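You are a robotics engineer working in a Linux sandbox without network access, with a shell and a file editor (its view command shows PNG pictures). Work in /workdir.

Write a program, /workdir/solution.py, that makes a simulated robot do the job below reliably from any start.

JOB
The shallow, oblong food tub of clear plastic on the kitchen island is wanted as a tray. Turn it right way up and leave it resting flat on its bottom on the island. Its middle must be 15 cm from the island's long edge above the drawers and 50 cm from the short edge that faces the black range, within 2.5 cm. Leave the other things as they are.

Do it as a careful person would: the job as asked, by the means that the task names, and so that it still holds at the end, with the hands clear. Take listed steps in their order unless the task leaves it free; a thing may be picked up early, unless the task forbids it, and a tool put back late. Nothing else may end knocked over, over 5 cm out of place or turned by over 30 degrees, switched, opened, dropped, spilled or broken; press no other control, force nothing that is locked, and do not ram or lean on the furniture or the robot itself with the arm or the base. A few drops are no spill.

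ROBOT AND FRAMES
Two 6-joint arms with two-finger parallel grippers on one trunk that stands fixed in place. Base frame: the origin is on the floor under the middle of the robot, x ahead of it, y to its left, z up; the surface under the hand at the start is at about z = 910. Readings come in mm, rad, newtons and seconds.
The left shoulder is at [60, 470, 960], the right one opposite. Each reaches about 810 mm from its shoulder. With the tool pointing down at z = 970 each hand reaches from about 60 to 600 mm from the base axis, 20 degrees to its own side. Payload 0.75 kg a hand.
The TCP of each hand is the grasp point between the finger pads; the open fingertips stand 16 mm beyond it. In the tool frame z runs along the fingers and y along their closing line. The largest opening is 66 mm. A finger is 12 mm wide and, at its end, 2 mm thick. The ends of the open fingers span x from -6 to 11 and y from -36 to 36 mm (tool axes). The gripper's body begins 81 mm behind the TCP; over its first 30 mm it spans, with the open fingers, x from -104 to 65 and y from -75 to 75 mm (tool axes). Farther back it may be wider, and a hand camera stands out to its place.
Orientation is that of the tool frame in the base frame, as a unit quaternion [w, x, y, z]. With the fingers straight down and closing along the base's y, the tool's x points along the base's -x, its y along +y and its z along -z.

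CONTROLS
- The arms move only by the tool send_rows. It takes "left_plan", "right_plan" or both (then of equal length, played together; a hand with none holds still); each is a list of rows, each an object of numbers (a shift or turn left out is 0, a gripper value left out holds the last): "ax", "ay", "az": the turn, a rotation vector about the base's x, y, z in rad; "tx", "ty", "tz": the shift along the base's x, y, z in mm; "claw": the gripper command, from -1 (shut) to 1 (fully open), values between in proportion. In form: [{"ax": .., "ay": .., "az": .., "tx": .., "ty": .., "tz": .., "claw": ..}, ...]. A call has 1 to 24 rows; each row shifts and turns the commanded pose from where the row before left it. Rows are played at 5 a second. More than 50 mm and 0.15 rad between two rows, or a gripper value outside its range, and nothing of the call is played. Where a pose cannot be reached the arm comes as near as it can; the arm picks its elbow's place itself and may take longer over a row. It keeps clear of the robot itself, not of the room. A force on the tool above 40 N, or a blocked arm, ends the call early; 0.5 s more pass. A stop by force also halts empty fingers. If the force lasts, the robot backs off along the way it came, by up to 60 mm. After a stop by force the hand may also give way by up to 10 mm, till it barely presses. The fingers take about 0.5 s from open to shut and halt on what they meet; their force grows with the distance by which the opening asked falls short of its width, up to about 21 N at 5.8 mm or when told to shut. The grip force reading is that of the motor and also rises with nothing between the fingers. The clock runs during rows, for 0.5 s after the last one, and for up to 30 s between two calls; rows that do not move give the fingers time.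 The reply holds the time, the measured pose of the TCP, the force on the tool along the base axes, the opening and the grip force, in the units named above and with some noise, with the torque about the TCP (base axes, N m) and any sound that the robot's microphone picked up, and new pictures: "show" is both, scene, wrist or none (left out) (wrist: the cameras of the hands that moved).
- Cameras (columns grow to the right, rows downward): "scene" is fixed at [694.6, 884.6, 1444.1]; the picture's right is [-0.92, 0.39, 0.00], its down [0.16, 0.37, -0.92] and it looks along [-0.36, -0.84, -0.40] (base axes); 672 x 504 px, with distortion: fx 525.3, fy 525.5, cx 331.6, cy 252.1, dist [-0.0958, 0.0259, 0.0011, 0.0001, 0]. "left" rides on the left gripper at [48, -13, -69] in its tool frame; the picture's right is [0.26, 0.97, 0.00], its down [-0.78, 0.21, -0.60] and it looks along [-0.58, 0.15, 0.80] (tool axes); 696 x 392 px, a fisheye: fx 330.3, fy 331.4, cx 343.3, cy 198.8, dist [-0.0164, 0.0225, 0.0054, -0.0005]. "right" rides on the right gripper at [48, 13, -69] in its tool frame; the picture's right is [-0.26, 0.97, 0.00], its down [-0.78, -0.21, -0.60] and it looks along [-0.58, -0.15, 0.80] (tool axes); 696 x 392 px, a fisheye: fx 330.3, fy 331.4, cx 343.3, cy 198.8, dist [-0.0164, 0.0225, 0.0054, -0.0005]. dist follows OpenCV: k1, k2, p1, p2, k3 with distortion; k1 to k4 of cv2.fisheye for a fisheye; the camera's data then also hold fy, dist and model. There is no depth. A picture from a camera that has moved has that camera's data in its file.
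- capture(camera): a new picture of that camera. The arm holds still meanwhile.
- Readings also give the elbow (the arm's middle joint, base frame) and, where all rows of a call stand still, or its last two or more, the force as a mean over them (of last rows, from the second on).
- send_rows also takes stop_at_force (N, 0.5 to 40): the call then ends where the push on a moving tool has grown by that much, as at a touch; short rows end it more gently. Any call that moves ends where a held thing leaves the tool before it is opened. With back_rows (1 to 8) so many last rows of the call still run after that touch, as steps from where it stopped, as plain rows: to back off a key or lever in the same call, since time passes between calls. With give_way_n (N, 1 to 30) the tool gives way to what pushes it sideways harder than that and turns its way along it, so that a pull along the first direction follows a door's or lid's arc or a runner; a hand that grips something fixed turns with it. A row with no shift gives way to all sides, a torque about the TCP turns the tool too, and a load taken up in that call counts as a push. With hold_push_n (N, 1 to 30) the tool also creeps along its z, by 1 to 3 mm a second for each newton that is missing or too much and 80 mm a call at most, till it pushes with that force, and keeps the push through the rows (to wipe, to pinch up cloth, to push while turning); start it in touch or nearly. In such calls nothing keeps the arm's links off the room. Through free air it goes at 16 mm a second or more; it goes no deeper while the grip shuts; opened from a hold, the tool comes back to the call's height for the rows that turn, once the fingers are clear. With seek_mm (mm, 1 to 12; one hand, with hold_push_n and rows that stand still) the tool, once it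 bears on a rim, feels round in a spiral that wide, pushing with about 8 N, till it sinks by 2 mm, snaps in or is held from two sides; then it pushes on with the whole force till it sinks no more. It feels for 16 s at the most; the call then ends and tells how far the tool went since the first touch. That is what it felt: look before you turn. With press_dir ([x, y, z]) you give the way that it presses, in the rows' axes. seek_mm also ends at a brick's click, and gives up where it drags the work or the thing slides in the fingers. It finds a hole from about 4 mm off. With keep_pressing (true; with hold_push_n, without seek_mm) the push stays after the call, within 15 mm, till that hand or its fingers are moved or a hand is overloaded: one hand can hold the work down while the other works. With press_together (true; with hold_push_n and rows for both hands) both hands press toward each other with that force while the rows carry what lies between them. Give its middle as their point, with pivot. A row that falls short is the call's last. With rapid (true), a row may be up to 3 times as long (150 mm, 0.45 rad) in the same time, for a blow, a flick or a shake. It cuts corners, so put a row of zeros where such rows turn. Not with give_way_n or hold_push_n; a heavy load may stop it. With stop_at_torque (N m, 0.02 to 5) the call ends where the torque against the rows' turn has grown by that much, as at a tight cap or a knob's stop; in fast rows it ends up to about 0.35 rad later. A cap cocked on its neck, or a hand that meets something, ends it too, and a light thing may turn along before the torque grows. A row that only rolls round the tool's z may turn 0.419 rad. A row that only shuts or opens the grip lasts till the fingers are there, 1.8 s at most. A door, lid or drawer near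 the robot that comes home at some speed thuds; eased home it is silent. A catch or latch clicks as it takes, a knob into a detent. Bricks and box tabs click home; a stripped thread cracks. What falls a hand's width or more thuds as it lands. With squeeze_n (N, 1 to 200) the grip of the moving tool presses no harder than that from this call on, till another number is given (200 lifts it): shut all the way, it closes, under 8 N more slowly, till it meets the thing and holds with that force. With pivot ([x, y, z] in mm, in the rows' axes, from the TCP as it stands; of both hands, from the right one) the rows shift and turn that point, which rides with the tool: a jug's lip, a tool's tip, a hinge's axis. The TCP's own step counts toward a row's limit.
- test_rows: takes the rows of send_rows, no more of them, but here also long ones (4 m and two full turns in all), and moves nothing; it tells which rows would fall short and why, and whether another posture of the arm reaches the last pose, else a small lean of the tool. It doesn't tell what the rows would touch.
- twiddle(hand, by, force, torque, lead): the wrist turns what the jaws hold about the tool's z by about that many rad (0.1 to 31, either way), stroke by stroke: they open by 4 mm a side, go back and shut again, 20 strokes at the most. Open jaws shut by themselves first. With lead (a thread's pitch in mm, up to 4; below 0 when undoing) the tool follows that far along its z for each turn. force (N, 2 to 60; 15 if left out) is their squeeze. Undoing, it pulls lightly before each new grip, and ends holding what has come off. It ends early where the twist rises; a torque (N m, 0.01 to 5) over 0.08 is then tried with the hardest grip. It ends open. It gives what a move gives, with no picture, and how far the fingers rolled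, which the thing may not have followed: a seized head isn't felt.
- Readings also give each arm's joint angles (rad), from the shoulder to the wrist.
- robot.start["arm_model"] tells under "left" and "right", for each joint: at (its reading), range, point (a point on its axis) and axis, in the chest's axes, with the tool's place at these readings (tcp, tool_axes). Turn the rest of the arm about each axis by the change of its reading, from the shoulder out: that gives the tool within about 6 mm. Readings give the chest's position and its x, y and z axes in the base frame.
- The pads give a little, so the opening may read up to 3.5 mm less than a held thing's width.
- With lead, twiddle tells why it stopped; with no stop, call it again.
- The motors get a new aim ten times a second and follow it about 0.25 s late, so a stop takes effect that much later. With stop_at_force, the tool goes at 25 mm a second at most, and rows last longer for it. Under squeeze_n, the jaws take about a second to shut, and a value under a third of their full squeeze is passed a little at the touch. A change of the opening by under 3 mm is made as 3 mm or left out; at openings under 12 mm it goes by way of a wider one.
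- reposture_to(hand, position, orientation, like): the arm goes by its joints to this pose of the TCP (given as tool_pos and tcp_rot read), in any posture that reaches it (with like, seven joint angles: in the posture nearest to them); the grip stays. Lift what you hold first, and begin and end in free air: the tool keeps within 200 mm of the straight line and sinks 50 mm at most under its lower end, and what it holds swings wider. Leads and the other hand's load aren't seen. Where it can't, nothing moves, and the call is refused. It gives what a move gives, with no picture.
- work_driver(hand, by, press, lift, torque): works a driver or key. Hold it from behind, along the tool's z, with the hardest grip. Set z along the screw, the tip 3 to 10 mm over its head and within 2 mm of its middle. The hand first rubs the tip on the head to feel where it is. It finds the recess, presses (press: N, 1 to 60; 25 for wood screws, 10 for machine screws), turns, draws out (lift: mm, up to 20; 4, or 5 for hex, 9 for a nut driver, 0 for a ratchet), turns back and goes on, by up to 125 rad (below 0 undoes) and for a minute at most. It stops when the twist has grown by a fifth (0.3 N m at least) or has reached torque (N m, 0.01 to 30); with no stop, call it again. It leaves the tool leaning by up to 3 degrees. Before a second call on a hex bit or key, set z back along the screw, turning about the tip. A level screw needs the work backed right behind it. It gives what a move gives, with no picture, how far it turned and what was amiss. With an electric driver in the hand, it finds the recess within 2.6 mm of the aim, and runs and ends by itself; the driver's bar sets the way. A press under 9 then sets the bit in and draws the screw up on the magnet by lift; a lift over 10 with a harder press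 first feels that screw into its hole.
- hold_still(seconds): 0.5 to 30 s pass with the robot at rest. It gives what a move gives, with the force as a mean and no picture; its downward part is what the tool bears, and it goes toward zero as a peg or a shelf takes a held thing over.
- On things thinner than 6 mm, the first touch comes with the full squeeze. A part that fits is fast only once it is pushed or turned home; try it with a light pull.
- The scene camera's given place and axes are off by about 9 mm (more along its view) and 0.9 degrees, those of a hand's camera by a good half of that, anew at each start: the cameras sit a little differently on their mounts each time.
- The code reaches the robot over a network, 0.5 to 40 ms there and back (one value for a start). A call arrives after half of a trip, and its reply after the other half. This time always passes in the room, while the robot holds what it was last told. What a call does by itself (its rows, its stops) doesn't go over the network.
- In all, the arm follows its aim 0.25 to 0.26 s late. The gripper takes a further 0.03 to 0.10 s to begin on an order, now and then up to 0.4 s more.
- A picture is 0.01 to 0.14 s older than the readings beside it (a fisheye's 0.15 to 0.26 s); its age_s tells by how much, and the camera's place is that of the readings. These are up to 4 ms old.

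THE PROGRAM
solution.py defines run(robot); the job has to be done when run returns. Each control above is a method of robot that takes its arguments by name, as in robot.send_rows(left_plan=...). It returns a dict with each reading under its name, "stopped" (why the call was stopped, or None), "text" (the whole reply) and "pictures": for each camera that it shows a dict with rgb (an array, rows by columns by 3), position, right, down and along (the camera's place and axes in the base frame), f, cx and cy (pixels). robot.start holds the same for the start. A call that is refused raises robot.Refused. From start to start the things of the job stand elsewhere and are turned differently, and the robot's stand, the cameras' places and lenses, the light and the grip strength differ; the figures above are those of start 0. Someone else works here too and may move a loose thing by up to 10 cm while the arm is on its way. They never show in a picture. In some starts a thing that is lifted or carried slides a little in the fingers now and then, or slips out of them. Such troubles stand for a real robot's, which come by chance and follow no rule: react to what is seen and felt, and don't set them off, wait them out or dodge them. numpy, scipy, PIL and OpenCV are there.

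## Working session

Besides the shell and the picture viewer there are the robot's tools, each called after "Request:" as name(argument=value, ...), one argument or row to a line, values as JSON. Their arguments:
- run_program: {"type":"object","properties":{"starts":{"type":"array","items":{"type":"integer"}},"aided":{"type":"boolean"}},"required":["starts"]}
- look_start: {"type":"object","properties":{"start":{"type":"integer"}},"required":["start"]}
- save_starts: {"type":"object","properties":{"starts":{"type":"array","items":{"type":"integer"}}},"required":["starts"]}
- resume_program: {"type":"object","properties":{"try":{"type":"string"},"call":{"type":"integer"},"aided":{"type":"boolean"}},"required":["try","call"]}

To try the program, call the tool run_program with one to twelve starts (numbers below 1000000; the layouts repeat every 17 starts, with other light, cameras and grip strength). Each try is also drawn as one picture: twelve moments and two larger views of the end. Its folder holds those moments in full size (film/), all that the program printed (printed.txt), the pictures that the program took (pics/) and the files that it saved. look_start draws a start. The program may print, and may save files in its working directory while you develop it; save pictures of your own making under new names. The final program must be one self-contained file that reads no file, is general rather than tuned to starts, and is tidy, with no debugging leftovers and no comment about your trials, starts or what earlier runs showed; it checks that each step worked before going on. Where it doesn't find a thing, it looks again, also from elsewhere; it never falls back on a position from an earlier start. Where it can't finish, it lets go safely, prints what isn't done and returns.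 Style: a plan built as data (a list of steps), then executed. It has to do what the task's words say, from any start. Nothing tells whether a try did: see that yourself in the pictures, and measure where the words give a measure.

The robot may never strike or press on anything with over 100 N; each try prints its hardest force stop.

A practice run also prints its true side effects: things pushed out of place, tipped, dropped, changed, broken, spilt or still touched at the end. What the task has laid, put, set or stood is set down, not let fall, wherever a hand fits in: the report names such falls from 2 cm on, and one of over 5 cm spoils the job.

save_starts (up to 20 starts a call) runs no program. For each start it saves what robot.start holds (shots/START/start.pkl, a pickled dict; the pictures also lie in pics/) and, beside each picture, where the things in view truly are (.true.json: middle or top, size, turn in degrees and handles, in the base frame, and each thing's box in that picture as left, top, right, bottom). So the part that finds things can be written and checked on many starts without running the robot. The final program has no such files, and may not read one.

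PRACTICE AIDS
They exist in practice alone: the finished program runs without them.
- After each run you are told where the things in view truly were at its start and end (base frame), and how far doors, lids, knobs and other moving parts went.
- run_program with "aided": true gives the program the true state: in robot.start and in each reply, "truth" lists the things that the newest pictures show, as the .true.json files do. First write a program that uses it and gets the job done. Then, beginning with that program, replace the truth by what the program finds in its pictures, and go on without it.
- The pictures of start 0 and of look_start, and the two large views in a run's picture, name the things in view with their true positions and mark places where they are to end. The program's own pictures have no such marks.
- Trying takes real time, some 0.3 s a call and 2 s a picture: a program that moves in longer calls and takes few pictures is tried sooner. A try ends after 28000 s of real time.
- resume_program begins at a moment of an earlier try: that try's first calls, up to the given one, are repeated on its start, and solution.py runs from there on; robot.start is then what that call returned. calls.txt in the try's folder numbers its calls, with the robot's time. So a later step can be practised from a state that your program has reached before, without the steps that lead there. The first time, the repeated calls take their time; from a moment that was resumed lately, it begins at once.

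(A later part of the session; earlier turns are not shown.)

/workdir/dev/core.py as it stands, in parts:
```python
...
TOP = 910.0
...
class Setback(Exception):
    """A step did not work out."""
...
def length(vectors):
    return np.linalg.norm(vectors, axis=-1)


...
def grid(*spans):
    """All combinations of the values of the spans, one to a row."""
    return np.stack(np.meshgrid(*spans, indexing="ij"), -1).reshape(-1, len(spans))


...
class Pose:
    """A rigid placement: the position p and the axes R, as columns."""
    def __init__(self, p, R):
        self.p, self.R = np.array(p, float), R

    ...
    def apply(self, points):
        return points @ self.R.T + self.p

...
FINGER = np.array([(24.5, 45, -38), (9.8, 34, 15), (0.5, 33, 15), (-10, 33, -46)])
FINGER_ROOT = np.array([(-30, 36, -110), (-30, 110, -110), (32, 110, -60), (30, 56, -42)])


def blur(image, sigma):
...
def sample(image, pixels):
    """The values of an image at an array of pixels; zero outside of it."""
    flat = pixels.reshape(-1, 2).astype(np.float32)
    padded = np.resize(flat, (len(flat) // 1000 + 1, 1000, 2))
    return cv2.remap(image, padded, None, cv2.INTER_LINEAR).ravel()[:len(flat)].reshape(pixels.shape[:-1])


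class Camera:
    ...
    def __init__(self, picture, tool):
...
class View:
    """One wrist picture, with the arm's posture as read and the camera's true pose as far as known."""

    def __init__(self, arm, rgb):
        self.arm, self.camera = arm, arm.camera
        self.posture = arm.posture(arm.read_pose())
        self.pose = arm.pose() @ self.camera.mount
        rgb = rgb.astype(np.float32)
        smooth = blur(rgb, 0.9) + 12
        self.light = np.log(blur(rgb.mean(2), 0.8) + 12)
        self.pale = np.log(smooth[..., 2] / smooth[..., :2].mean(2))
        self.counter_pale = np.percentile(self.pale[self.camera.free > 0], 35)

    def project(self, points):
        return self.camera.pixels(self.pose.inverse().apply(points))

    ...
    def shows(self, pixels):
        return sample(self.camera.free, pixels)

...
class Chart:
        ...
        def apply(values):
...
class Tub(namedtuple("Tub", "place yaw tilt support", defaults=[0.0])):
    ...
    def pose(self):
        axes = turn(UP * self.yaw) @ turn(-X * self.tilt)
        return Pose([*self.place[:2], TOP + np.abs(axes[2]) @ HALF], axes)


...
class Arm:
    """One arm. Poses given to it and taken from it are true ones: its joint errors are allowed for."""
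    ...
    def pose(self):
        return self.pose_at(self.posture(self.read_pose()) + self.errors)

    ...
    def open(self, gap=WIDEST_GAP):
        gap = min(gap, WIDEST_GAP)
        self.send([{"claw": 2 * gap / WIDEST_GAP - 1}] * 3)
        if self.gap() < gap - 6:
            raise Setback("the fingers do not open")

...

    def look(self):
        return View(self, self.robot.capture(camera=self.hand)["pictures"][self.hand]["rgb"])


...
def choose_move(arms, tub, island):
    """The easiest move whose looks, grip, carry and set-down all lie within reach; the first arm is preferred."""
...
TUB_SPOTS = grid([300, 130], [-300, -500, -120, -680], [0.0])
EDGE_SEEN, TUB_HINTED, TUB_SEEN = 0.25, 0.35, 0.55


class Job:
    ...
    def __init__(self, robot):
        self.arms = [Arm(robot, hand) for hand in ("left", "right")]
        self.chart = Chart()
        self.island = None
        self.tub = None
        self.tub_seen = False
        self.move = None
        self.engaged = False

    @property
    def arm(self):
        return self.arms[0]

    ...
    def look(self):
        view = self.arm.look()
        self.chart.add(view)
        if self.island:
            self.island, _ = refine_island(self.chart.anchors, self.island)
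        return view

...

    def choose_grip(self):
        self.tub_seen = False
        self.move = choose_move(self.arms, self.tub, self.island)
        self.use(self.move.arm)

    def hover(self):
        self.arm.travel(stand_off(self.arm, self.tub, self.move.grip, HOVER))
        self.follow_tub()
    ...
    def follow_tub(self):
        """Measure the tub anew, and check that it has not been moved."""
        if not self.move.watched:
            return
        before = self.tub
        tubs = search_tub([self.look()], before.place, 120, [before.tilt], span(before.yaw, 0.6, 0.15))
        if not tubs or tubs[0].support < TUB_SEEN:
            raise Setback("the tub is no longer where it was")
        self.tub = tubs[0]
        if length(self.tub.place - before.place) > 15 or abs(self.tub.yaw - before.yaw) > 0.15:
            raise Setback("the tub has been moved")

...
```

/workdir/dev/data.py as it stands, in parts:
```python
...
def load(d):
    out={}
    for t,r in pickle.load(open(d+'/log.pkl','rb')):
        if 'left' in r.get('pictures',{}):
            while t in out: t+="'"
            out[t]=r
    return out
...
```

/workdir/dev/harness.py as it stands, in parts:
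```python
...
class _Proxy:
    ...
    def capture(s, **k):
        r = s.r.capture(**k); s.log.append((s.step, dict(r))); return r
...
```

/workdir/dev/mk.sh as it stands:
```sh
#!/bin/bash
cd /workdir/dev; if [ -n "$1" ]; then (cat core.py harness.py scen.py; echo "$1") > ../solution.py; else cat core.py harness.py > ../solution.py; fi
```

```bash
cd /workdir/runs; for s in 5 13; do echo == $s; grep -vE "^(put down|release|draw|lift the hand|open the hand|reset|find the island|choose a)" 013_start$s/out.txt | sed -n '26,72p' | cut -c1-190; done; ls 013_start5/pics | grep png | tr '\n' ' '
```

```text
== 5
   search n=1 r=220 1.2s: (372,-154) yaw 168 tilt 0 s 0.86 | (188,-68) yaw 89 tilt 45 s 0.43 | (182,-82) yaw 89 tilt 90 s 0.40 
   view 0.8s links [36, 12, 54] rms 0.52 [ 0.   0.1  0.1 -2.7  1.3  2.8] pale -0.38
   search n=2 r=60 1.4s: (372,-152) yaw 168 tilt 0 s 0.84 | (371,-149) yaw 167 tilt 15 s 0.45 | (327,-142) yaw 168 tilt 0 s 0.27 open 0.05
look at the tub        t 57.1 left [ 233.  -31. 1111.] lag [  4.  -5. -20.] [12.7, -24.3, 10.7] gap 65.8 0.1 ([386.0, -145.0, 930.0], 169.0, 0)
check its place        t 57.1 left [ 233.  -31. 1111.] lag [  4.  -5. -20.] [12.7, -24.3, 10.7] gap 65.8 0.1 ([386.0, -145.0, 930.0], 169.0, 0)
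Setback at check its place: the tub lies 68 mm off its place
find the tub           t 60.2 left [ 233.  -30. 1109.] lag [ 0.  0. -2.] [-0.5, 0.7, 3.5] gap 65.8 0.0 ([386.0, -145.0, 930.0], 169.0, 0)
   move right [84.  3.  6.] z [ 0.1   0.49 -0.87] swing 0 [0.84 1.39 1.92 0.44 0.62 2.32] corner [258.8 413.3 910. ]
   view 1.7s links [12, 25] rms 0.59 [ 0.2  0.2  0.7 -1.  -0.5 -4.9] pale -0.21
   search n=1 r=120 0.1s: (384,-145) yaw 169 tilt 0 s 0.67 | (477,-159) yaw 173 tilt 0 s 0.12 | (375,-187) yaw 170 tilt 0 s 0.11 
hover over the tub     t 68.3 right [ 263. -179. 1049.] lag [-1. -2.  2.] [-1.1, -2.0, 3.7] gap 66.1 0.0 ([386.0, -145.0, 930.0], 169.0, 0)
   view 0.8s links [8, 14] rms 0.58 [ 0.1  0.3  0.9 -0.9 -0.8 -5.1] pale -0.32
   search n=1 r=120 0.1s: (385,-145) yaw 169 tilt 0 s 0.89 | (436,-154) yaw 168 tilt 0 s 0.41 | (336,-135) yaw 170 tilt 0 s 0.31 
come near the tub      t 71.8 right [ 298. -135. 1024.] lag [-3. -3. -3.] [-7.8, -10.6, -2.6] gap 66.1 0.1 ([386.0, -145.0, 930.0], 169.0, 0)
   view 0.7s links [15, 11] rms 0.82 [ 0.1  0.5  0.9 -0.8 -0.4 -5.1] pale -0.49
   search n=1 r=120 0.1s: (363,-211) yaw 168 tilt 0 s 0.68 | (454,-260) yaw 139 tilt 0 s 0.32 | (279,-190) yaw 159 tilt 0 s 0.16 
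line up with its wall  t 74.1 right [ 299. -134.  990.] lag [-2. -1.  2.] [0.4, 0.7, 6.1] gap 66.1 0.0 ([364.0, -210.0, 930.0], 167.0, 0)
Setback at line up with its wall: the tub has been moved
   view 0.9s links [68, 12] rms 0.82 [ 0.1  0.6  1.  -0.9 -0.3 -4.8] pale -0.48
   search n=1 r=220 1.3s: (362,-212) yaw 167 tilt 0 s 0.87 | (356,7) yaw 257 tilt 45 s 0.50 | (371,23) yaw 78 tilt 0 s 0.49 
   view 1.1s links [81, 9, 146] rms 0.96 [ 0.2  0.5  1.1 -1.  -0.5 -4.6] pale -0.51
   search n=2 r=60 1.4s: (361,-212) yaw 167 tilt 0 s 0.87 | (358,-213) yaw 347 tilt 15 s 0.50 | (323,-203) yaw 166 tilt 0 s 0.34 open 0.02
find the tub           t 85.8 right [ 302. -324. 1155.] lag [-1.  0. -3.] [-13.0, 0.3, -10.0] gap 66.1 0.0 ([364.0, -210.0, 930.0], 167.0, 0)
   move right [84.  3.  6.] z [ 0.12  0.49 -0.87] swing 0 [0.74 1.55 2.1  0.5  0.64 2.2 ] corner [259.8 415.2 910. ]
   view 0.8s links [17] rms 0.98 [ 0.2  0.4  0.6 -1.   0.2 -4.5] pale -0.09
   search n=1 r=120 0.1s: (305,-336) yaw 181 tilt 0 s -0.03 | (384,-346) yaw 211 tilt 0 s -0.10 | (304,-222) yaw 184 tilt 0 s -0.15 
hover over the tub     t 93.0 right [ 252. -230. 1045.] lag [ 3.  1. -8.] [10.1, 6.6, 4.4] gap 66.1 0.1 ([364.0, -210.0, 930.0], 167.0, 0)
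Setback at hover over the tub: the tub is no longer where it was
   view 1.1s links [77, 17, 14] rms 1.28 [ 0.1  0.2  0.6 -1.   0.2 -4.8] pale -0.48
   search n=1 r=220 1.2s: (360,-213) yaw 167 tilt 0 s 0.88 | (352,6) yaw 258 tilt 45 s 0.49 | (368,22) yaw 77 tilt 0 s 0.45 
   view 1.3s links [85, 10, 153] rms 1.09 [-0.   0.1  0.6 -1.1  0.3 -5.1] pale -0.51
   search n=2 r=60 1.4s: (360,-213) yaw 167 tilt 0 s 0.86 | (358,-215) yaw 347 tilt 15 s 0.51 | (323,-204) yaw 166 tilt 0 s 0.33 open 0.02
find the tub           t 104.5 right [ 301. -327. 1156.] lag [-1. -1. -3.] [-11.6, -1.0, -9.6] gap 66.1 0.0 ([364.0, -210.0, 930.0], 167.0, 0)
   move right [84.  3.  6.] z [ 0.11  0.49 -0.87] swing 0 [0.73 1.55 2.1  0.5  0.64 2.18] corner [256.3 414.6 910. ]
   view 0.9s links [16] rms 1.23 [-0.1 -0.2  0.1 -1.1  0.9 -5.1] pale -0.09
   search n=1 r=120 0.1s: (422,-349) yaw 126 tilt 0 s -0.12 | (304,-243) yaw 184 tilt 0 s -0.12 | (372,-283) yaw 193 tilt 0 s -0.15 
hover over the tub     t 111.9 right [ 252. -233. 1045.] lag [ 2. -0. -7.] [10.6, 6.5, 4.3] gap 66.1 0.1 ([364.0, -210.0, 930.0], 167.0, 0)
Setback at hover over the tub: the tub is no longer where it was
   view 1.3s links [74, 18, 15] rms 0.78 [-0.   0.2  1.  -1.1 -0.1 -5.3] pale -0.48
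   search n=1 r=220 1.4s: (360,-213) yaw 167 tilt 0 s 0.89 | (371,25) yaw 77 tilt 0 s 0.49 | (158,-87) yaw 89 tilt 90 s 0.47 
   view 1.3s links [81, 9, 150] rms 0.40 [-0.  -0.   0.5 -1.   0.3 -5. ] pale -0.51
   search n=2 r=60 1.4s: (361,-213) yaw 167 tilt 0 s 0.86 | (358,-214) yaw 347 tilt 15 s 0.52 | (359,-249) yaw 168 tilt 90 s 0.24 open 0.01
find the tub           t 123.9 right [ 301. -326. 1159.] lag [-1. -0. -3.] [-11.9, -1.2, -9.6] gap 66.1 0.1 ([364.0, -210.0, 930.0], 167.0, 0)
   move right [84.  3.  6.] z [ 0.11  0.49 -0.87] swing 0 [0.73 1.55 2.1  0.5  0.64 2.18] corner [256.3 415.1 910. ]
   view 1.0s links [13] rms 0.48 [-0.1 -0.3 -0.2 -1.2  1.  -5.1] pale -0.08
   search n=1 r=120 0.1s: (370,-173) yaw 170 tilt 0 s 0.07 | (304,-220) yaw 181 tilt 0 s -0.07 | (358,-266) yaw 182 tilt 0 s -0.10 
hover over the tub     t 131.4 right [ 253. -233. 1044.] lag [ 1. -0. -8.] [10.3, 7.0, 4.9] gap 66.1 0.1 ([364.0, -210.0, 930.0], 167.0, 0)
== 13
   search n=1 r=220 1.2s: (422,-112) yaw -2 tilt 0 s 0.86 | (277,63) yaw 93 tilt 45 s 0.34 | (198,-179) yaw 91 tilt 90 s 0.34 
   view 0.7s links [31, 12, 42] rms 0.54 [ 0.  -0.2  0.1  1.9  1.  -1.2] pale -0.45
   search n=2 r=60 1.3s: (424,-111) yaw -2 tilt 0 s 0.83 | (423,-107) yaw 176 tilt 15 s 0.41 | (429,-62) yaw 178 tilt 75 s 0.29 open 0.04
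look at the tub        t 57.4 left [ 280.   -4. 1102.] lag [  3.  -4. -19.] [11.6, -13.9, 5.0] gap 65.9 0.0 ([424.0, -115.0, 930.0], 178.0, 0)
check its place        t 57.4 left [ 280.   -4. 1102.] lag [  3.  -4. -19.] [11.6, -13.9, 5.0] gap 65.9 0.0 ([424.0, -115.0, 930.0], 178.0, 0)
Setback at check its place: the tub lies 51 mm off its place
find the tub           t 60.4 left [ 279.   -5. 1098.] lag [-0. -0. -4.] [-1.7, 1.9, 0.8] gap 65.9 0.0 ([424.0, -115.0, 930.0], 178.0, 0)
   move right [-84.  -3.   6.] z [ 0.02  0.5  -0.87] swing 0 [0.75 1.2  1.67 0.52 0.78 2.05] corner [311.5 424.3 910. ]
   view 1.3s links [11, 19] rms 0.60 [-0.  -0.2  0.1  2.   0.3 -1.9] pale -0.30
   search n=1 r=120 0.1s: (420,-112) yaw -3 tilt 0 s 0.77 | (428,-77) yaw -19 tilt 0 s 0.17 | (335,-105) yaw -6 tilt 0 s 0.10 
hover over the tub     t 67.9 right [ 307. -145. 1053.] lag [-0. -2.  2.] [-1.2, -1.6, 3.7] gap 65.9 0.0 ([424.0, -115.0, 930.0], 178.0, 0)
   view 0.7s links [17] rms 0.58 [-0.2 -0.2  0.2  2.2  0.3 -2.1] pale -0.32
   search n=1 r=120 0.1s: (419,-111) yaw -3 tilt 0 s 0.84 | (484,-116) yaw -5 tilt 0 s 0.38 | (364,-90) yaw -26 tilt 0 s 0.06 
come near the tub      t 70.8 right [ 333. -115. 1023.] lag [-2. -4. -3.] [-8.7, -9.4, -2.9] gap 65.9 0.0 ([424.0, -115.0, 930.0], 178.0, 0)
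   view 0.6s links [12] rms 0.56 [-0.6 -0.1  0.2  2.6  0.9 -2.2] pale -0.45
   search n=1 r=120 0.1s: (317,-173) yaw -0 tilt 0 s 0.37 | (501,-209) yaw -30 tilt 0 s 0.34 | (363,-178) yaw -13 tilt 0 s 0.19 
line up with its wall  t 73.0 right [ 334. -114.  990.] lag [-0. -1.  2.] [2.2, 0.3, 6.6] gap 65.9 0.0 ([400.0, -185.0, 930.0], 177.0, 0)
Setback at line up with its wall: the tub is no longer where it was
   view 1.0s links [110, 21, 18] rms 0.55 [-0.8 -0.   0.4  3.2  0.6 -2.6] pale -0.53
   search n=1 r=220 1.3s: (394,-181) yaw -4 tilt 0 s 0.86 | (390,-187) yaw 176 tilt 45 s 0.39 | (434,-223) yaw 269 tilt 45 s 0.37 
   view 0.9s links [71, 135] rms 0.42 [-0.7  0.3  0.4  3.2  0.5 -2.7] pale -0.56
   search n=2 r=60 1.4s: (394,-181) yaw -4 tilt 0 s 0.86 | (393,-184) yaw 357 tilt 15 s 0.52 | (356,-179) yaw 177 tilt 0 s 0.37 open 0.00
find the tub           t 84.7 right [ 337. -290. 1157.] lag [  7.   2. -12.] [16.1, 7.0, 7.5] gap 65.9 0.1 ([400.0, -185.0, 930.0], 177.0, 0)
   move right [-84.  -3.   6.] z [ 0.03  0.5  -0.87] swing 0 [0.67 1.4  1.94 0.57 0.76 1.93] corner [311.5 423.8 910. ]
   view 0.7s links [15] rms 0.43 [-0.7  0.3  0.4  3.3  0.6 -2.5] pale -0.22
   search n=1 r=120 0.1s: (396,-163) yaw -8 tilt 0 s 0.23 | (529,-285) yaw -42 tilt 0 s 0.03 | (468,-156) yaw 30 tilt 0 s -0.06 
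hover over the tub     t 91.4 right [ 281. -213. 1042.] lag [ 2. -0. -9.] [11.3, 6.2, 3.4] gap 65.9 0.1 ([400.0, -185.0, 930.0], 177.0, 0)
Setback at hover over the tub: the tub is no longer where it was
   view 0.9s links [58, 15] rms 0.31 [-0.7  0.2  0.3  3.4  0.8 -2.4] pale -0.49
   search n=1 r=220 1.3s: (394,-182) yaw -4 tilt 0 s 0.89 | (165,42) yaw 88 tilt 90 s 0.43 | (342,-178) yaw -4 tilt 0 s 0.33 
   view 1.0s links [75, 162] rms 0.28 [-0.6  0.1  0.2  3.2  0.7 -2.6] pale -0.55
   search n=2 r=60 1.4s: (394,-182) yaw -4 tilt 0 s 0.87 | (393,-183) yaw -2 tilt 15 s 0.44 | (394,-181) yaw -3 tilt 30 s 0.36 open 0.00
find the tub           t 102.3 right [ 331. -292. 1163.] lag [-1.  0. -4.] [-12.3, -1.8, -8.3] gap 65.9 0.0 ([400.0, -185.0, 930.0], 177.0, 0)
   move right [-84.  -3.   6.] z [ 0.03  0.5  -0.87] swing 0 [0.66 1.4  1.94 0.58 0.76 1.93] corner [311.  422.3 910. ]
   view 0.7s links [19] rms 0.32 [-0.5  0.1  0.3  3.2  0.6 -2.2] pale -0.22
   search n=1 r=120 0.1s: (396,-162) yaw -8 tilt 0 s 0.24 | (525,-295) yaw -31 tilt 0 s 0.03 | (469,-158) yaw 29 tilt 0 s -0.03 
hover over the tub     t 108.9 right [ 282. -213. 1041.] lag [ 2. -0. -9.] [13.1, 5.8, 4.9] gap 65.9 0.1 ([400.0, -185.0, 930.0], 177.0, 0)
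Setback at hover over the tub: the tub is no longer where it was
   view 0.9s links [56, 17] rms 0.30 [-0.3  0.1  0.4  3.2  0.5 -1.9] pale -0.50
   search n=1 r=220 1.2s: (393,-181) yaw -4 tilt 0 s 0.90 | (167,45) yaw 88 tilt 90 s 0.45 | (345,-178) yaw -4 tilt 0 s 0.31 
   view 0.9s links [71, 140] rms 0.31 [-0.5  0.1  0.2  3.3  0.6 -2.3] pale -0.55
   search n=2 r=60 1.4s: (394,-181) yaw -4 tilt 0 s 0.88 | (393,-183) yaw -2 tilt 15 s 0.44 | (393,-181) yaw 357 tilt 30 s 0.35 open 0.00
find the tub           t 119.7 right [ 331. -292. 1164.] lag [-0.  0. -3.] [-14.7, -3.2, -10.4] gap 65.9 0.1 ([400.0, -185.0, 930.0], 177.0, 0)
   move right [-84.  -3.   6.] z [ 0.03  0.5  -0.87] swing 0 [0.67 1.4  1.94 0.57 0.75 1.94] corner [312.5 421.8 910. ]
   view 0.6s links [18] rms 0.36 [-0.4  0.2  0.4  3.4  0.5 -2.2] pale -0.22
   search n=1 r=120 0.1s: (396,-163) yaw -8 tilt 0 s 0.23 | (523,-295) yaw -31 tilt 0 s 0.03 | (467,-156) yaw 30 tilt 0 s -0.03 
hover over the tub     t 126.4 right [ 281. -213. 1041.] lag [  1.   0. -10.] [12.9, 6.8, 4.2] gap 65.9 0.1 ([400.0, -185.0, 930.0], 177.0, 0)
000_left.png 000_right.png 000_scene.png 002_left.png 005_left.png 007_left.png 010_left.png 014_left.png 016_left.png 019_left.png 035_left.png 038_left.png 043_right.png 046_right.png 048_right.png 054_right.png 056_right.png 059_right.png 064_right.png 066_right.png 069_right.png 074_right.png 076_right.png 079_right.png 084_right.png 086_right.png 089_right.png 093_right.png 096_right.png 098_right.png 
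```

```bash
cd /workdir/runs; python3 - <<'E'
import cv2,numpy as np,os
a=[cv2.imread(f'013_start5/pics/{n}_right.png') for n in ('043','056','059')]
fs=sorted(f for f in os.listdir('013_start13/pics') if f.endswith('right.png')); print(fs)
b=[cv2.imread('013_start13/pics/'+fs[i]) for i in (1,3,6)]
cv2.imwrite('/workdir/dev/m.png',np.hstack([np.vstack(a),np.vstack(b)]))
E
```

```text
['000_right.png', '043_right.png', '046_right.png', '048_right.png', '053_right.png', '056_right.png', '059_right.png', '064_right.png', '066_right.png', '069_right.png', '074_right.png', '076_right.png', '079_right.png', '084_right.png', '086_right.png', '089_right.png', '093_right.png', '096_right.png', '098_right.png']
```

View /workdir/dev/m.png

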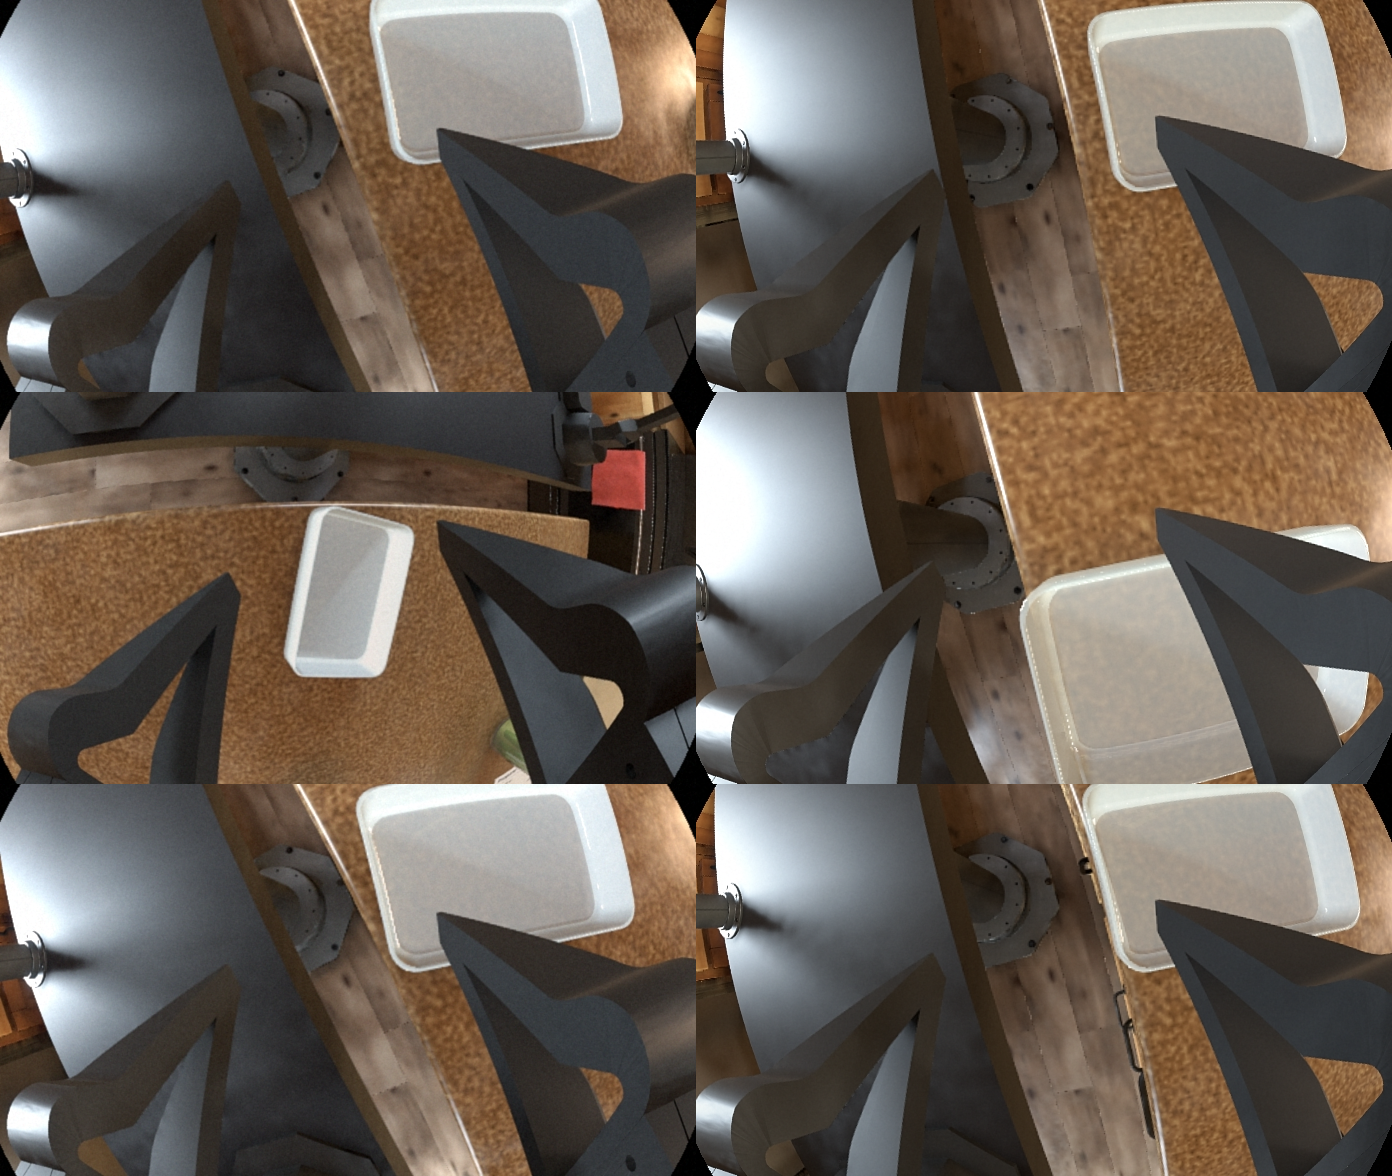

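```bash
cd /workdir/dev; python3 - <<'E'
s=open('core.py').read()
def rep(a,b):
    global s
    assert s.count(a)==1,(s.count(a),a)
    s=s.replace(a,b)
rep('''    def __init__(self, arm, rgb):
''','''    def __init__(self, arm, rgb, island):
''')
rep('''        self.counter_pale = np.percentile(self.pale[self.camera.free > 0], 35)

''','''        self.counter_pale = np.percentile(self.pale[self._counter_pixels(island)], 35)

    def _counter_pixels(self, island):
        """Rows and columns that mostly show the counter; before the island is known, all that are free."""
        if island:
            pixels = self.project(island.apply(COUNTER_SPOTS))
            pixels = pixels[self.shows(pixels) > 0.99].astype(int)
            if len(pixels) > 30:
                return pixels[:, 1], pixels[:, 0]
        return np.nonzero(self.camera.free)

''')
rep('''(32, 110, -60), (30, 56, -42)])
''','''(32, 110, -60), (30, 56, -42)])
COUNTER_SPOTS = grid(np.arange(25, 450, 12), np.arange(-900, -20, 12), [0.0])
''')
rep('''    def look(self):
        return View(self, self.robot.capture(camera=self.hand)["pictures"][self.hand]["rgb"])
''','''    def picture(self):
        return self.robot.capture(camera=self.hand)["pictures"][self.hand]["rgb"]
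''')
rep('''        view = self.arm.look()
''','''        view = View(self.arm, self.arm.picture(), self.island)
''')
rep('''        self.tub_seen = False
        self.move = None
''','''        self.tub_seen = False
        self.lost_from_sight = []
        self.move = None
''')
rep('''    def choose_grip(self):
        self.tub_seen = False
        self.move = choose_move(self.arms, self.tub, self.island)
''','''    def choose_grip(self):
        """If the tub was lost from sight where it still is, the close looks are no good there."""
        self.tub_seen = False
        self.move = choose_move(self.arms, self.tub, self.island)
        if any(length(self.tub.place - place) < SAME_PLACE for place in self.lost_from_sight):
            self.move = self.move._replace(watched=False)
''')
rep('''            raise Setback("the tub is no longer where it was")
        self.tub = tubs[0]
        if length(self.tub.place - before.place) > 15 or''','''            self.lost_from_sight.append(before.place)
            raise Setback("the tub is not seen where it was")
        self.tub = tubs[0]
        if length(self.tub.place - before.place) > SAME_PLACE or''')
rep('''TUB_SEEN = 0.25, 0.35, 0.55
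''','''TUB_SEEN = 0.25, 0.35, 0.55
SAME_PLACE = 15
''')
open('core.py','w').write(s)
E
cat > t14.py <<'E'
from core import *
import pickle,glob
class R: pass
rows=[]
for d in sorted(glob.glob('../runs/01[0-3]_start*')):
    log=pickle.load(open(d+'/log.pkl','rb')); r=R(); r.start=log[0][1]
    T=[t for t in r.start['truth'] if 'tub' in t['name']][0]['centre']; isl=Pose((T[0]-357,T[1]+270,TOP),np.eye(3))
    arms={h:Arm(r,h) for h in('left','right')}; last=r.start; out=[]
    for step,rep in log[1:]:
        if 'left_tool_pos' in rep: last=rep
        for h in arms:
            if h in rep.get('pictures',{}) and not step.startswith('lift'):
                arms[h].reading=last; rgb=rep['pictures'][h]['rgb']
                out.append((h,View(arms[h],rgb,None).counter_pale,View(arms[h],rgb,isl).counter_pale))
    for h in arms:
        o=np.array([x[1:] for x in out if x[0]==h])
        if len(o): print(d[8:],h,len(o),'old',o[:,0].min().round(2),np.median(o[:,0]).round(2),o[:,0].max().round(2),'new',o[:,1].min().round(2),np.median(o[:,1]).round(2),o[:,1].max().round(2))
E
python3 t14.py
```

```text
010_start0 left 14 old -0.61 -0.59 -0.56 new -0.62 -0.6 -0.54
010_start1 left 14 old -0.54 -0.52 -0.45 new -0.53 -0.51 -0.47
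010_start13 left 19 old -0.58 -0.56 -0.45 new -0.58 -0.58 -0.5
010_start2 left 14 old -0.55 -0.54 -0.48 new -0.57 -0.54 -0.45
010_start3 left 14 old -0.52 -0.51 -0.47 new -0.54 -0.52 -0.45
010_start4 left 14 old -0.52 -0.5 -0.46 new -0.53 -0.51 -0.45
010_start5 left 14 old -0.48 -0.47 -0.44 new -0.5 -0.48 -0.38
010_start6 left 14 old -0.65 -0.63 -0.59 new -0.66 -0.63 -0.56
010_start7 left 14 old -0.57 -0.56 -0.52 new -0.58 -0.57 -0.5
010_start9 left 19 old -0.65 -0.63 -0.61 new -0.65 -0.63 -0.59
011_start0 left 14 old -0.61 -0.59 -0.56 new -0.62 -0.6 -0.54
011_start1 left 14 old -0.54 -0.53 -0.46 new -0.53 -0.52 -0.48
011_start13 left 14 old -0.58 -0.57 -0.51 new -0.58 -0.57 -0.51
011_start14 left 14 old -0.57 -0.56 -0.5 new -0.58 -0.57 -0.51
011_start15 left 14 old -0.68 -0.67 -0.62 new -0.68 -0.67 -0.6
011_start2 left 19 old -0.56 -0.54 -0.48 new -0.56 -0.54 -0.5
011_start3 left 58 old -0.52 -0.5 -0.21 new -0.55 -0.52 -0.41
011_start3 right 5 old -0.55 -0.54 -0.47 new -0.57 -0.53 -0.49
011_start5 left 14 old -0.49 -0.48 -0.44 new -0.5 -0.48 -0.44
011_start6 left 14 old -0.65 -0.64 -0.6 new -0.68 -0.65 -0.6
011_start7 left 19 old -0.58 -0.57 -0.52 new -0.58 -0.57 -0.52
011_start8 left 14 old -0.61 -0.6 -0.55 new -0.62 -0.59 -0.56
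011_start9 left 14 old -0.65 -0.63 -0.61 new -0.65 -0.63 -0.58
012_start0 left 19 old -0.61 -0.59 -0.46 new -0.62 -0.6 -0.55
012_start13 left 14 old -0.58 -0.57 -0.51 new -0.58 -0.57 -0.51
012_start14 left 14 old -0.57 -0.56 -0.5 new -0.59 -0.57 -0.46
012_start3 left 14 old -0.52 -0.51 -0.47 new -0.54 -0.52 -0.45
012_start5 left 14 old -0.49 -0.47 -0.44 new -0.5 -0.48 -0.39
012_start7 left 14 old -0.58 -0.56 -0.52 new -0.58 -0.57 -0.5
013_start0 left 14 old -0.61 -0.6 -0.54 new -0.62 -0.61 -0.56
013_start13 left 9 old -0.58 -0.57 -0.45 new -0.58 -0.57 -0.47
013_start13 right 18 old -0.56 -0.49 -0.22 new -0.59 -0.56 -0.12
013_start2 left 9 old -0.55 -0.54 -0.37 new -0.57 -0.55 -0.49
013_start2 right 5 old -0.59 -0.4 -0.27 new -0.58 -0.56 -0.55
013_start5 left 9 old -0.48 -0.47 -0.38 new -0.5 -0.48 -0.43
013_start5 right 18 old -0.51 -0.48 -0.08 new -0.54 -0.52 -0.05
013_start7 left 9 old -0.57 -0.56 -0.53 new -0.58 -0.57 -0.52
013_start7 right 10 old -0.68 -0.66 -0.63 new -0.67 -0.66 -0.64
013_start9 left 9 old -0.65 -0.63 -0.6 new -0.65 -0.63 -0.59
013_start9 right 5 old -0.66 -0.64 -0.52 new -0.67 -0.66 -0.63
```

```bash
cd /workdir/dev; cat > t14.py <<'E'
from core import *
import pickle,glob
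class R: pass
np.set_printoptions(suppress=True,linewidth=200,precision=2)
def variants(v,isl):
    sp=isl.apply(COUNTER_SPOTS); px=v.project(sp); sh=v.shows(px)>0.99; val=sample(v.pale,px); d=length(sp-v.pose.p); h=v.pose.p[2]-TOP
    out=[]
    for rng,pc in ((1.8,35),(1.8,20),(2.2,20),(1.5,25)):
        m=sh&(d<rng*h); out.append(np.percentile(val[m],pc) if m.sum()>15 else np.nan)
    w=sh/d**3; o=np.argsort(val); c=np.cumsum(w[o])/max(w.sum(),1e-30)
    out+= [val[o][np.searchsorted(c,q)] if sh.sum()>15 else np.nan for q in (.15,.25)]
    return out
for d in sorted(glob.glob('../runs/01[23]_start*')):
    log=pickle.load(open(d+'/log.pkl','rb')); r=R(); r.start=log[0][1]
    T=[t for t in r.start['truth'] if 'tub' in t['name']][0]['centre']; isl=Pose((T[0]-357,T[1]+270,TOP),np.eye(3))
    arms={h:Arm(r,h) for h in('left','right')}; last=r.start; out=[]
    for step,rep in log[1:]:
        if 'left_tool_pos' in rep: last=rep
        for h in arms:
            if h in rep.get('pictures',{}) and not step.startswith('lift'):
                arms[h].reading=last; rgb=rep['pictures'][h]['rgb']
                out.append((h,*variants(View(arms[h],rgb,None),isl)))
    for h in arms:
        o=np.array([x[1:] for x in out if x[0]==h])
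        if len(o): m=np.nanmedian(o,0); print(d[8:].ljust(12),h[0],'med',m[0].round(2),'up',np.nanmax(o,0)-m,'down',np.nanmin(o,0)-m,np.isnan(o).sum(0))
E
python3 t14.py
```

```text
012_start0   l med -0.6 up [0.05 0.03 0.03 0.03 0.03 0.03] down [-0.01 -0.01 -0.01 -0.01 -0.01 -0.02] [0 0 0 0 0 0]
012_start13  l med -0.58 up [0.02 0.01 0.02 0.02 0.02 0.02] down [-0.01 -0.01 -0.01 -0.01 -0.01 -0.01] [0 0 0 0 0 0]
012_start14  l med -0.57 up [0.04 0.03 0.04 0.02 0.03 0.04] down [-0.02 -0.02 -0.02 -0.02 -0.02 -0.02] [0 0 0 0 0 0]
012_start3   l med -0.52 up [0.02 0.01 0.02 0.01 0.01 0.02] down [-0.02 -0.02 -0.01 -0.01 -0.01 -0.01] [0 0 0 0 0 0]
012_start5   l med -0.49 up [0.02 0.01 0.02 0.01 0.01 0.02] down [-0.02 -0.02 -0.02 -0.01 -0.01 -0.01] [0 0 0 0 0 0]
012_start7   l med -0.57 up [0.02 0.02 0.02 0.02 0.02 0.02] down [-0.01 -0.01 -0.01 -0.01 -0.01 -0.01] [0 0 0 0 0 0]
013_start0   l med -0.61 up [0.03 0.02 0.03 0.02 0.02 0.02] down [-0.01 -0.01 -0.01 -0.01 -0.01 -0.01] [0 0 0 0 0 0]
013_start13  l med -0.58 up [0.06 0.04 0.05 0.03 0.03 0.04] down [-0.01 -0.01 -0.01 -0.01 -0.01 -0.01] [0 0 0 0 0 0]
013_start13  r med -0.58 up [0.45 0.03 0.02 0.47 0.03 0.46] down [-0.02 -0.02 -0.02 -0.02 -0.03 -0.02] [0 0 0 0 0 0]
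013_start2   l med -0.56 up [0.06 0.04 0.04 0.04 0.04 0.04] down [-0.01 -0.01 -0.01 -0.01 -0.01 -0.01] [0 0 0 0 0 0]
013_start2   r med -0.57 up [0.02 0.02 0.02 0.02 0.02 0.02] down [-0.02 -0.02 -0.02 -0.04 -0.03 -0.03] [0 0 0 0 0 0]
013_start5   l med -0.49 up [0.02 0.01 0.02 0.02 0.02 0.02] down [-0.01 -0.01 -0.01 -0.   -0.   -0.  ] [0 0 0 0 0 0]
013_start5   r med -0.53 up [0.48 0.14 0.14 0.31 0.17 0.5 ] down [-0.02 -0.02 -0.02 -0.02 -0.02 -0.02] [0 0 0 0 0 0]
013_start7   l med -0.58 up [0.02 0.02 0.02 0.02 0.02 0.02] down [-0.01 -0.01 -0.01 -0.01 -0.01 -0.01] [0 0 0 0 0 0]
013_start7   r med -0.66 up [0.02 0.02 0.01 0.02 0.02 0.02] down [-0.01 -0.02 -0.02 -0.01 -0.02 -0.02] [0 0 0 0 0 0]
013_start9   l med -0.65 up [0.04 0.03 0.04 0.02 0.03 0.03] down [-0.02 -0.01 -0.01 -0.01 -0.01 -0.01] [0 0 0 0 0 0]
013_start9   r med -0.66 up [0.02 0.02 0.04 0.01 0.02 0.01] down [-0.01 -0.   -0.   -0.   -0.   -0.  ] [0 0 0 0 0 0]
```

```bash
cd /workdir/dev; python3 - <<'E'
s=open('core.py').read()
a=s.index('        self.counter_pale = np.percentile(self.pale[self._counter_pixels')
b=s.index('    def project(self, points):')
s=s[:a]+'''        self.counter_pale = self._counter_pale(island)

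    def _counter_pale(self, island):
        """The counter's colour, from spots on it nearby; while the island is unknown, from the whole picture."""
        if island:
            spots = island.apply(COUNTER_SPOTS)
            pixels = self.project(spots[length(spots - self.pose.p) < 2.2 * (self.pose.p[2] - TOP)])
            pixels = pixels[self.shows(pixels) > 0.99]
            if len(pixels) > 15:
                return np.percentile(sample(self.pale, pixels), 15)
        return np.percentile(self.pale[self.camera.free > 0], 35)

'''+s[b:]
open('core.py','w').write(s)
E
sed -i 's/out.append((h,\*variants(View(arms\[h\],rgb,None),isl)))/out.append((h,View(arms[h],rgb,isl).counter_pale,View(arms[h],rgb,None).counter_pale))/' t14.py; python3 t14.py; python3 -c "
from core import *
print(sample(np.ones((5,5),np.float32),np.zeros((0,2))).shape)"; ./mk.sh 'SALT=0; KINDS=["offset"]; FORCE=0.8'
```

```text
012_start0   l med -0.64 up [0.03 0.13] down [-0.01 -0.02] [0 0]
012_start13  l med -0.61 up [0.02 0.06] down [-0.01 -0.01] [0 0]
012_start14  l med -0.61 up [0.03 0.06] down [-0.02 -0.01] [0 0]
012_start3   l med -0.57 up [0.01 0.04] down [-0.01 -0.02] [0 0]
012_start5   l med -0.52 up [0.01 0.03] down [-0.02 -0.01] [0 0]
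012_start7   l med -0.6 up [0.02 0.04] down [-0.01 -0.01] [0 0]
013_start0   l med -0.64 up [0.03 0.06] down [-0.01 -0.01] [0 0]
013_start13  l med -0.61 up [0.04 0.12] down [-0.01 -0.01] [0 0]
013_start13  r med -0.61 up [0.02 0.27] down [-0.02 -0.06] [0 0]
013_start2   l med -0.58 up [0.04 0.17] down [-0.01 -0.01] [0 0]
013_start2   r med -0.61 up [0.02 0.14] down [-0.01 -0.18] [0 0]
013_start5   l med -0.52 up [0.02 0.09] down [-0.01 -0.01] [0 0]
013_start5   r med -0.56 up [0.1 0.4] down [-0.02 -0.03] [0 0]
013_start7   l med -0.6 up [0.02 0.03] down [-0.01 -0.01] [0 0]
013_start7   r med -0.69 up [0.01 0.03] down [-0.02 -0.02] [0 0]
013_start9   l med -0.69 up [0.04 0.04] down [-0.01 -0.02] [0 0]
013_start9   r med -0.71 up [0.03 0.11] down [-0.01 -0.02] [0 0]
(0,)
```

Request:
run_program(
  starts=[5,13,7,1,4,15],
  aided=true,
)

```text
start 5: the program ran to its end; ended at 105 s after 51 calls; force stops 0; side effects: none; picture: runs/014_start5/film.png
truly, at the start (base frame, mm): clear food tub middle [617.0, 150.0, 965.0], turned 89.0 degrees; island far edge top [395.0, -190.0, 910.0], turned 90.0 degrees
truly, at the end (base frame, mm): clear food tub middle [407.0, -82.0, 930.0], turned 169.0 degrees; island far edge top [395.0, -190.0, 910.0], turned 90.0 degrees
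truly, parts that move: island right cabinet drawer slides from 0 (shut) to 490 (open) mm: 0 at the start, 0 to 0 on the way, 0 at the end; shampoo pump bottle pump slides from 0 (shut) to 13 (open) mm: -0 at the start, -0 to -0 on the way, -0 at the end; island left cabinet top drawer slides from 0 (shut) to 490 (open) mm: 0 at the start, 0 to 0 on the way, 0 at the end
Setback-scenario first goal off by [-23. -58.   0.] right arm forced
Setback at check its place: the tub lies 66 mm off its place
Done: the tub rests flat on its bottom, 4 mm from its place.

start 13: the program ran to its end; ended at 123 s after 61 calls; force stops 0; side effects: none; picture: runs/014_start13/film.png
truly, at the start (base frame, mm): clear food tub middle [667.0, 150.0, 965.0], turned 89.0 degrees; island far edge top [445.0, -190.0, 910.0], turned 90.0 degrees
truly, at the end (base frame, mm): clear food tub middle [462.0, -83.0, 930.0], turned 178.0 degrees; island far edge top [445.0, -190.0, 910.0], turned 90.0 degrees
truly, parts that move: island right cabinet drawer slides from 0 (shut) to 490 (open) mm: 0 at the start, 0 to 0 on the way, 0 at the end; shampoo pump bottle pump slides from 0 (shut) to 13 (open) mm: -0 at the start, -0 to -0 on the way, -0 at the end
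Setback-scenario first goal off by [-31. -32.   0.] right arm forced
Setback at check its place: the tub lies 50 mm off its place
Setback at come near the tub: the tub has been moved
Done: the tub rests flat on its bottom, 1 mm from its place.

start 7: the program ran to its end; ended at 140 s after 67 calls; force stops 0; side effects: none; picture: runs/014_start7/film.png
truly, at the start (base frame, mm): clear food tub middle [617.0, 250.0, 965.0], turned 89.0 degrees; island far edge top [395.0, -90.0, 910.0], turned 90.0 degrees
truly, at the end (base frame, mm): clear food tub middle [418.0, 15.0, 930.0], turned 140.0 degrees; island far edge top [395.0, -90.0, 910.0], turned 90.0 degrees
truly, parts that move: shampoo pump bottle pump slides from 0 (shut) to 13 (open) mm: -0 at the start, -0 to -0 on the way, -0 at the end; island left cabinet top drawer slides from 0 (shut) to 490 (open) mm: 0 at the start, 0 to 0 on the way, 0 at the end; island right cabinet drawer slides from 0 (shut) to 490 (open) mm: 0 at the start, 0 to 0 on the way, 0 at the end
Setback-scenario first goal off by [  6. -54.   0.] right arm forced
Setback at check its place: the tub lies 55 mm off its place
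Setback at line up with its wall: the tub has been moved
Done: the tub rests flat on its bottom, 8 mm from its place.

start 1: the program ran to its end; ended at 105 s after 51 calls; force stops 0; side effects: none; picture: runs/014_start1/film.png
truly, at the start (base frame, mm): clear food tub middle [617.0, 200.0, 965.0], turned 89.0 degrees; island far edge top [395.0, -140.0, 910.0], turned 90.0 degrees
truly, at the end (base frame, mm): clear food tub middle [408.0, -30.0, 930.0], turned 159.0 degrees; island far edge top [395.0, -140.0, 910.0], turned 90.0 degrees
truly, parts that move: shampoo pump bottle pump slides from 0 (shut) to 13 (open) mm: -0 at the start, -0 to -0 on the way, -0 at the end; island left cabinet top drawer slides from 0 (shut) to 490 (open) mm: 0 at the start, 0 to 0 on the way, 0 at the end; island right cabinet drawer slides from 0 (shut) to 490 (open) mm: 0 at the start, 0 to 0 on the way, 0 at the end
Setback-scenario first goal off by [ 14. -37.   0.] right arm forced
Setback at check its place: the tub lies 39 mm off its place
Done: the tub rests flat on its bottom, 2 mm from its place.

start 4: the program ran to its end; ended at 104 s after 51 calls; force stops 0; side effects: none; picture: runs/014_start4/film.png
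truly, at the start (base frame, mm): clear food tub middle [617.0, 200.0, 965.0], turned 89.0 degrees; island far edge top [395.0, -140.0, 910.0], turned 90.0 degrees; spray bottle middle [707.0, -466.0, 1015.0], turned -170.0 degrees; sugar bowl middle [632.0, -300.0, 944.0], turned 165.0 degrees; third spray bottle trigger middle [737.0, -461.0, 1076.0], turned to -0.0 degrees (shut 0.0, open 20.0)
truly, at the end (base frame, mm): clear food tub middle [410.0, -29.0, 930.0], turned 160.0 degrees; island far edge top [395.0, -140.0, 910.0], turned 90.0 degrees; spray bottle middle [707.0, -466.0, 1015.0], turned -170.0 degrees; sugar bowl middle [632.0, -300.0, 944.0], turned 165.0 degrees; third spray bottle trigger middle [737.0, -461.0, 1076.0], turned to -0.0 degrees (shut 0.0, open 20.0)
truly, parts that move: third spray bottle trigger turns from 0 (shut) to 20 (open) degrees: -0 at the start, -0 to -0 on the way, -0 at the end; shampoo pump bottle pump slides from 0 (shut) to 13 (open) mm: -0 at the start, -0 to -0 on the way, -0 at the end; island left cabinet top drawer slides from 0 (shut) to 490 (open) mm: 0 at the start, 0 to 0 on the way, 0 at the end; island right cabinet drawer slides from 0 (shut) to 490 (open) mm: 0 at the start, 0 to 0 on the way, 0 at the end
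Setback-scenario first goal off by [ -2. -59.   0.] right arm forced
Setback at check its place: the tub lies 60 mm off its place
Done: the tub rests flat on its bottom, 2 mm from its place.

start 15: the program ran to its end; ended at 104 s after 51 calls; force stops 0; side effects: none; picture: runs/014_start15/film.png
truly, at the start (base frame, mm): clear food tub middle [617.0, 150.0, 965.0], turned 89.0 degrees; island far edge top [395.0, -190.0, 910.0], turned 90.0 degrees
truly, at the end (base frame, mm): clear food tub middle [410.0, -82.0, 930.0], turned 146.0 degrees; island far edge top [395.0, -190.0, 910.0], turned 90.0 degrees
truly, parts that move: island right cabinet drawer slides from 0 (shut) to 490 (open) mm: 0 at the start, 0 to 0 on the way, 0 at the end; shampoo pump bottle pump slides from 0 (shut) to 13 (open) mm: -0 at the start, -0 to -0 on the way, -0 at the end; island left cabinet top drawer slides from 0 (shut) to 490 (open) mm: 0 at the start, 0 to 0 on the way, 0 at the end
Setback-scenario first goal off by [-28. -20.   0.] right arm forced
Setback at check its place: the tub lies 38 mm off its place
Done: the tub rests flat on its bottom, 2 mm from its place.
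```

```bash
cd /workdir/dev; ./mk.sh 'SALT=1; KINDS=["move"]; MOVE_STEPS=["hover over the tub","come near the tub","line up with its wall","line up with its wall","straddle the wall"]'
```

```text
(no output)
```

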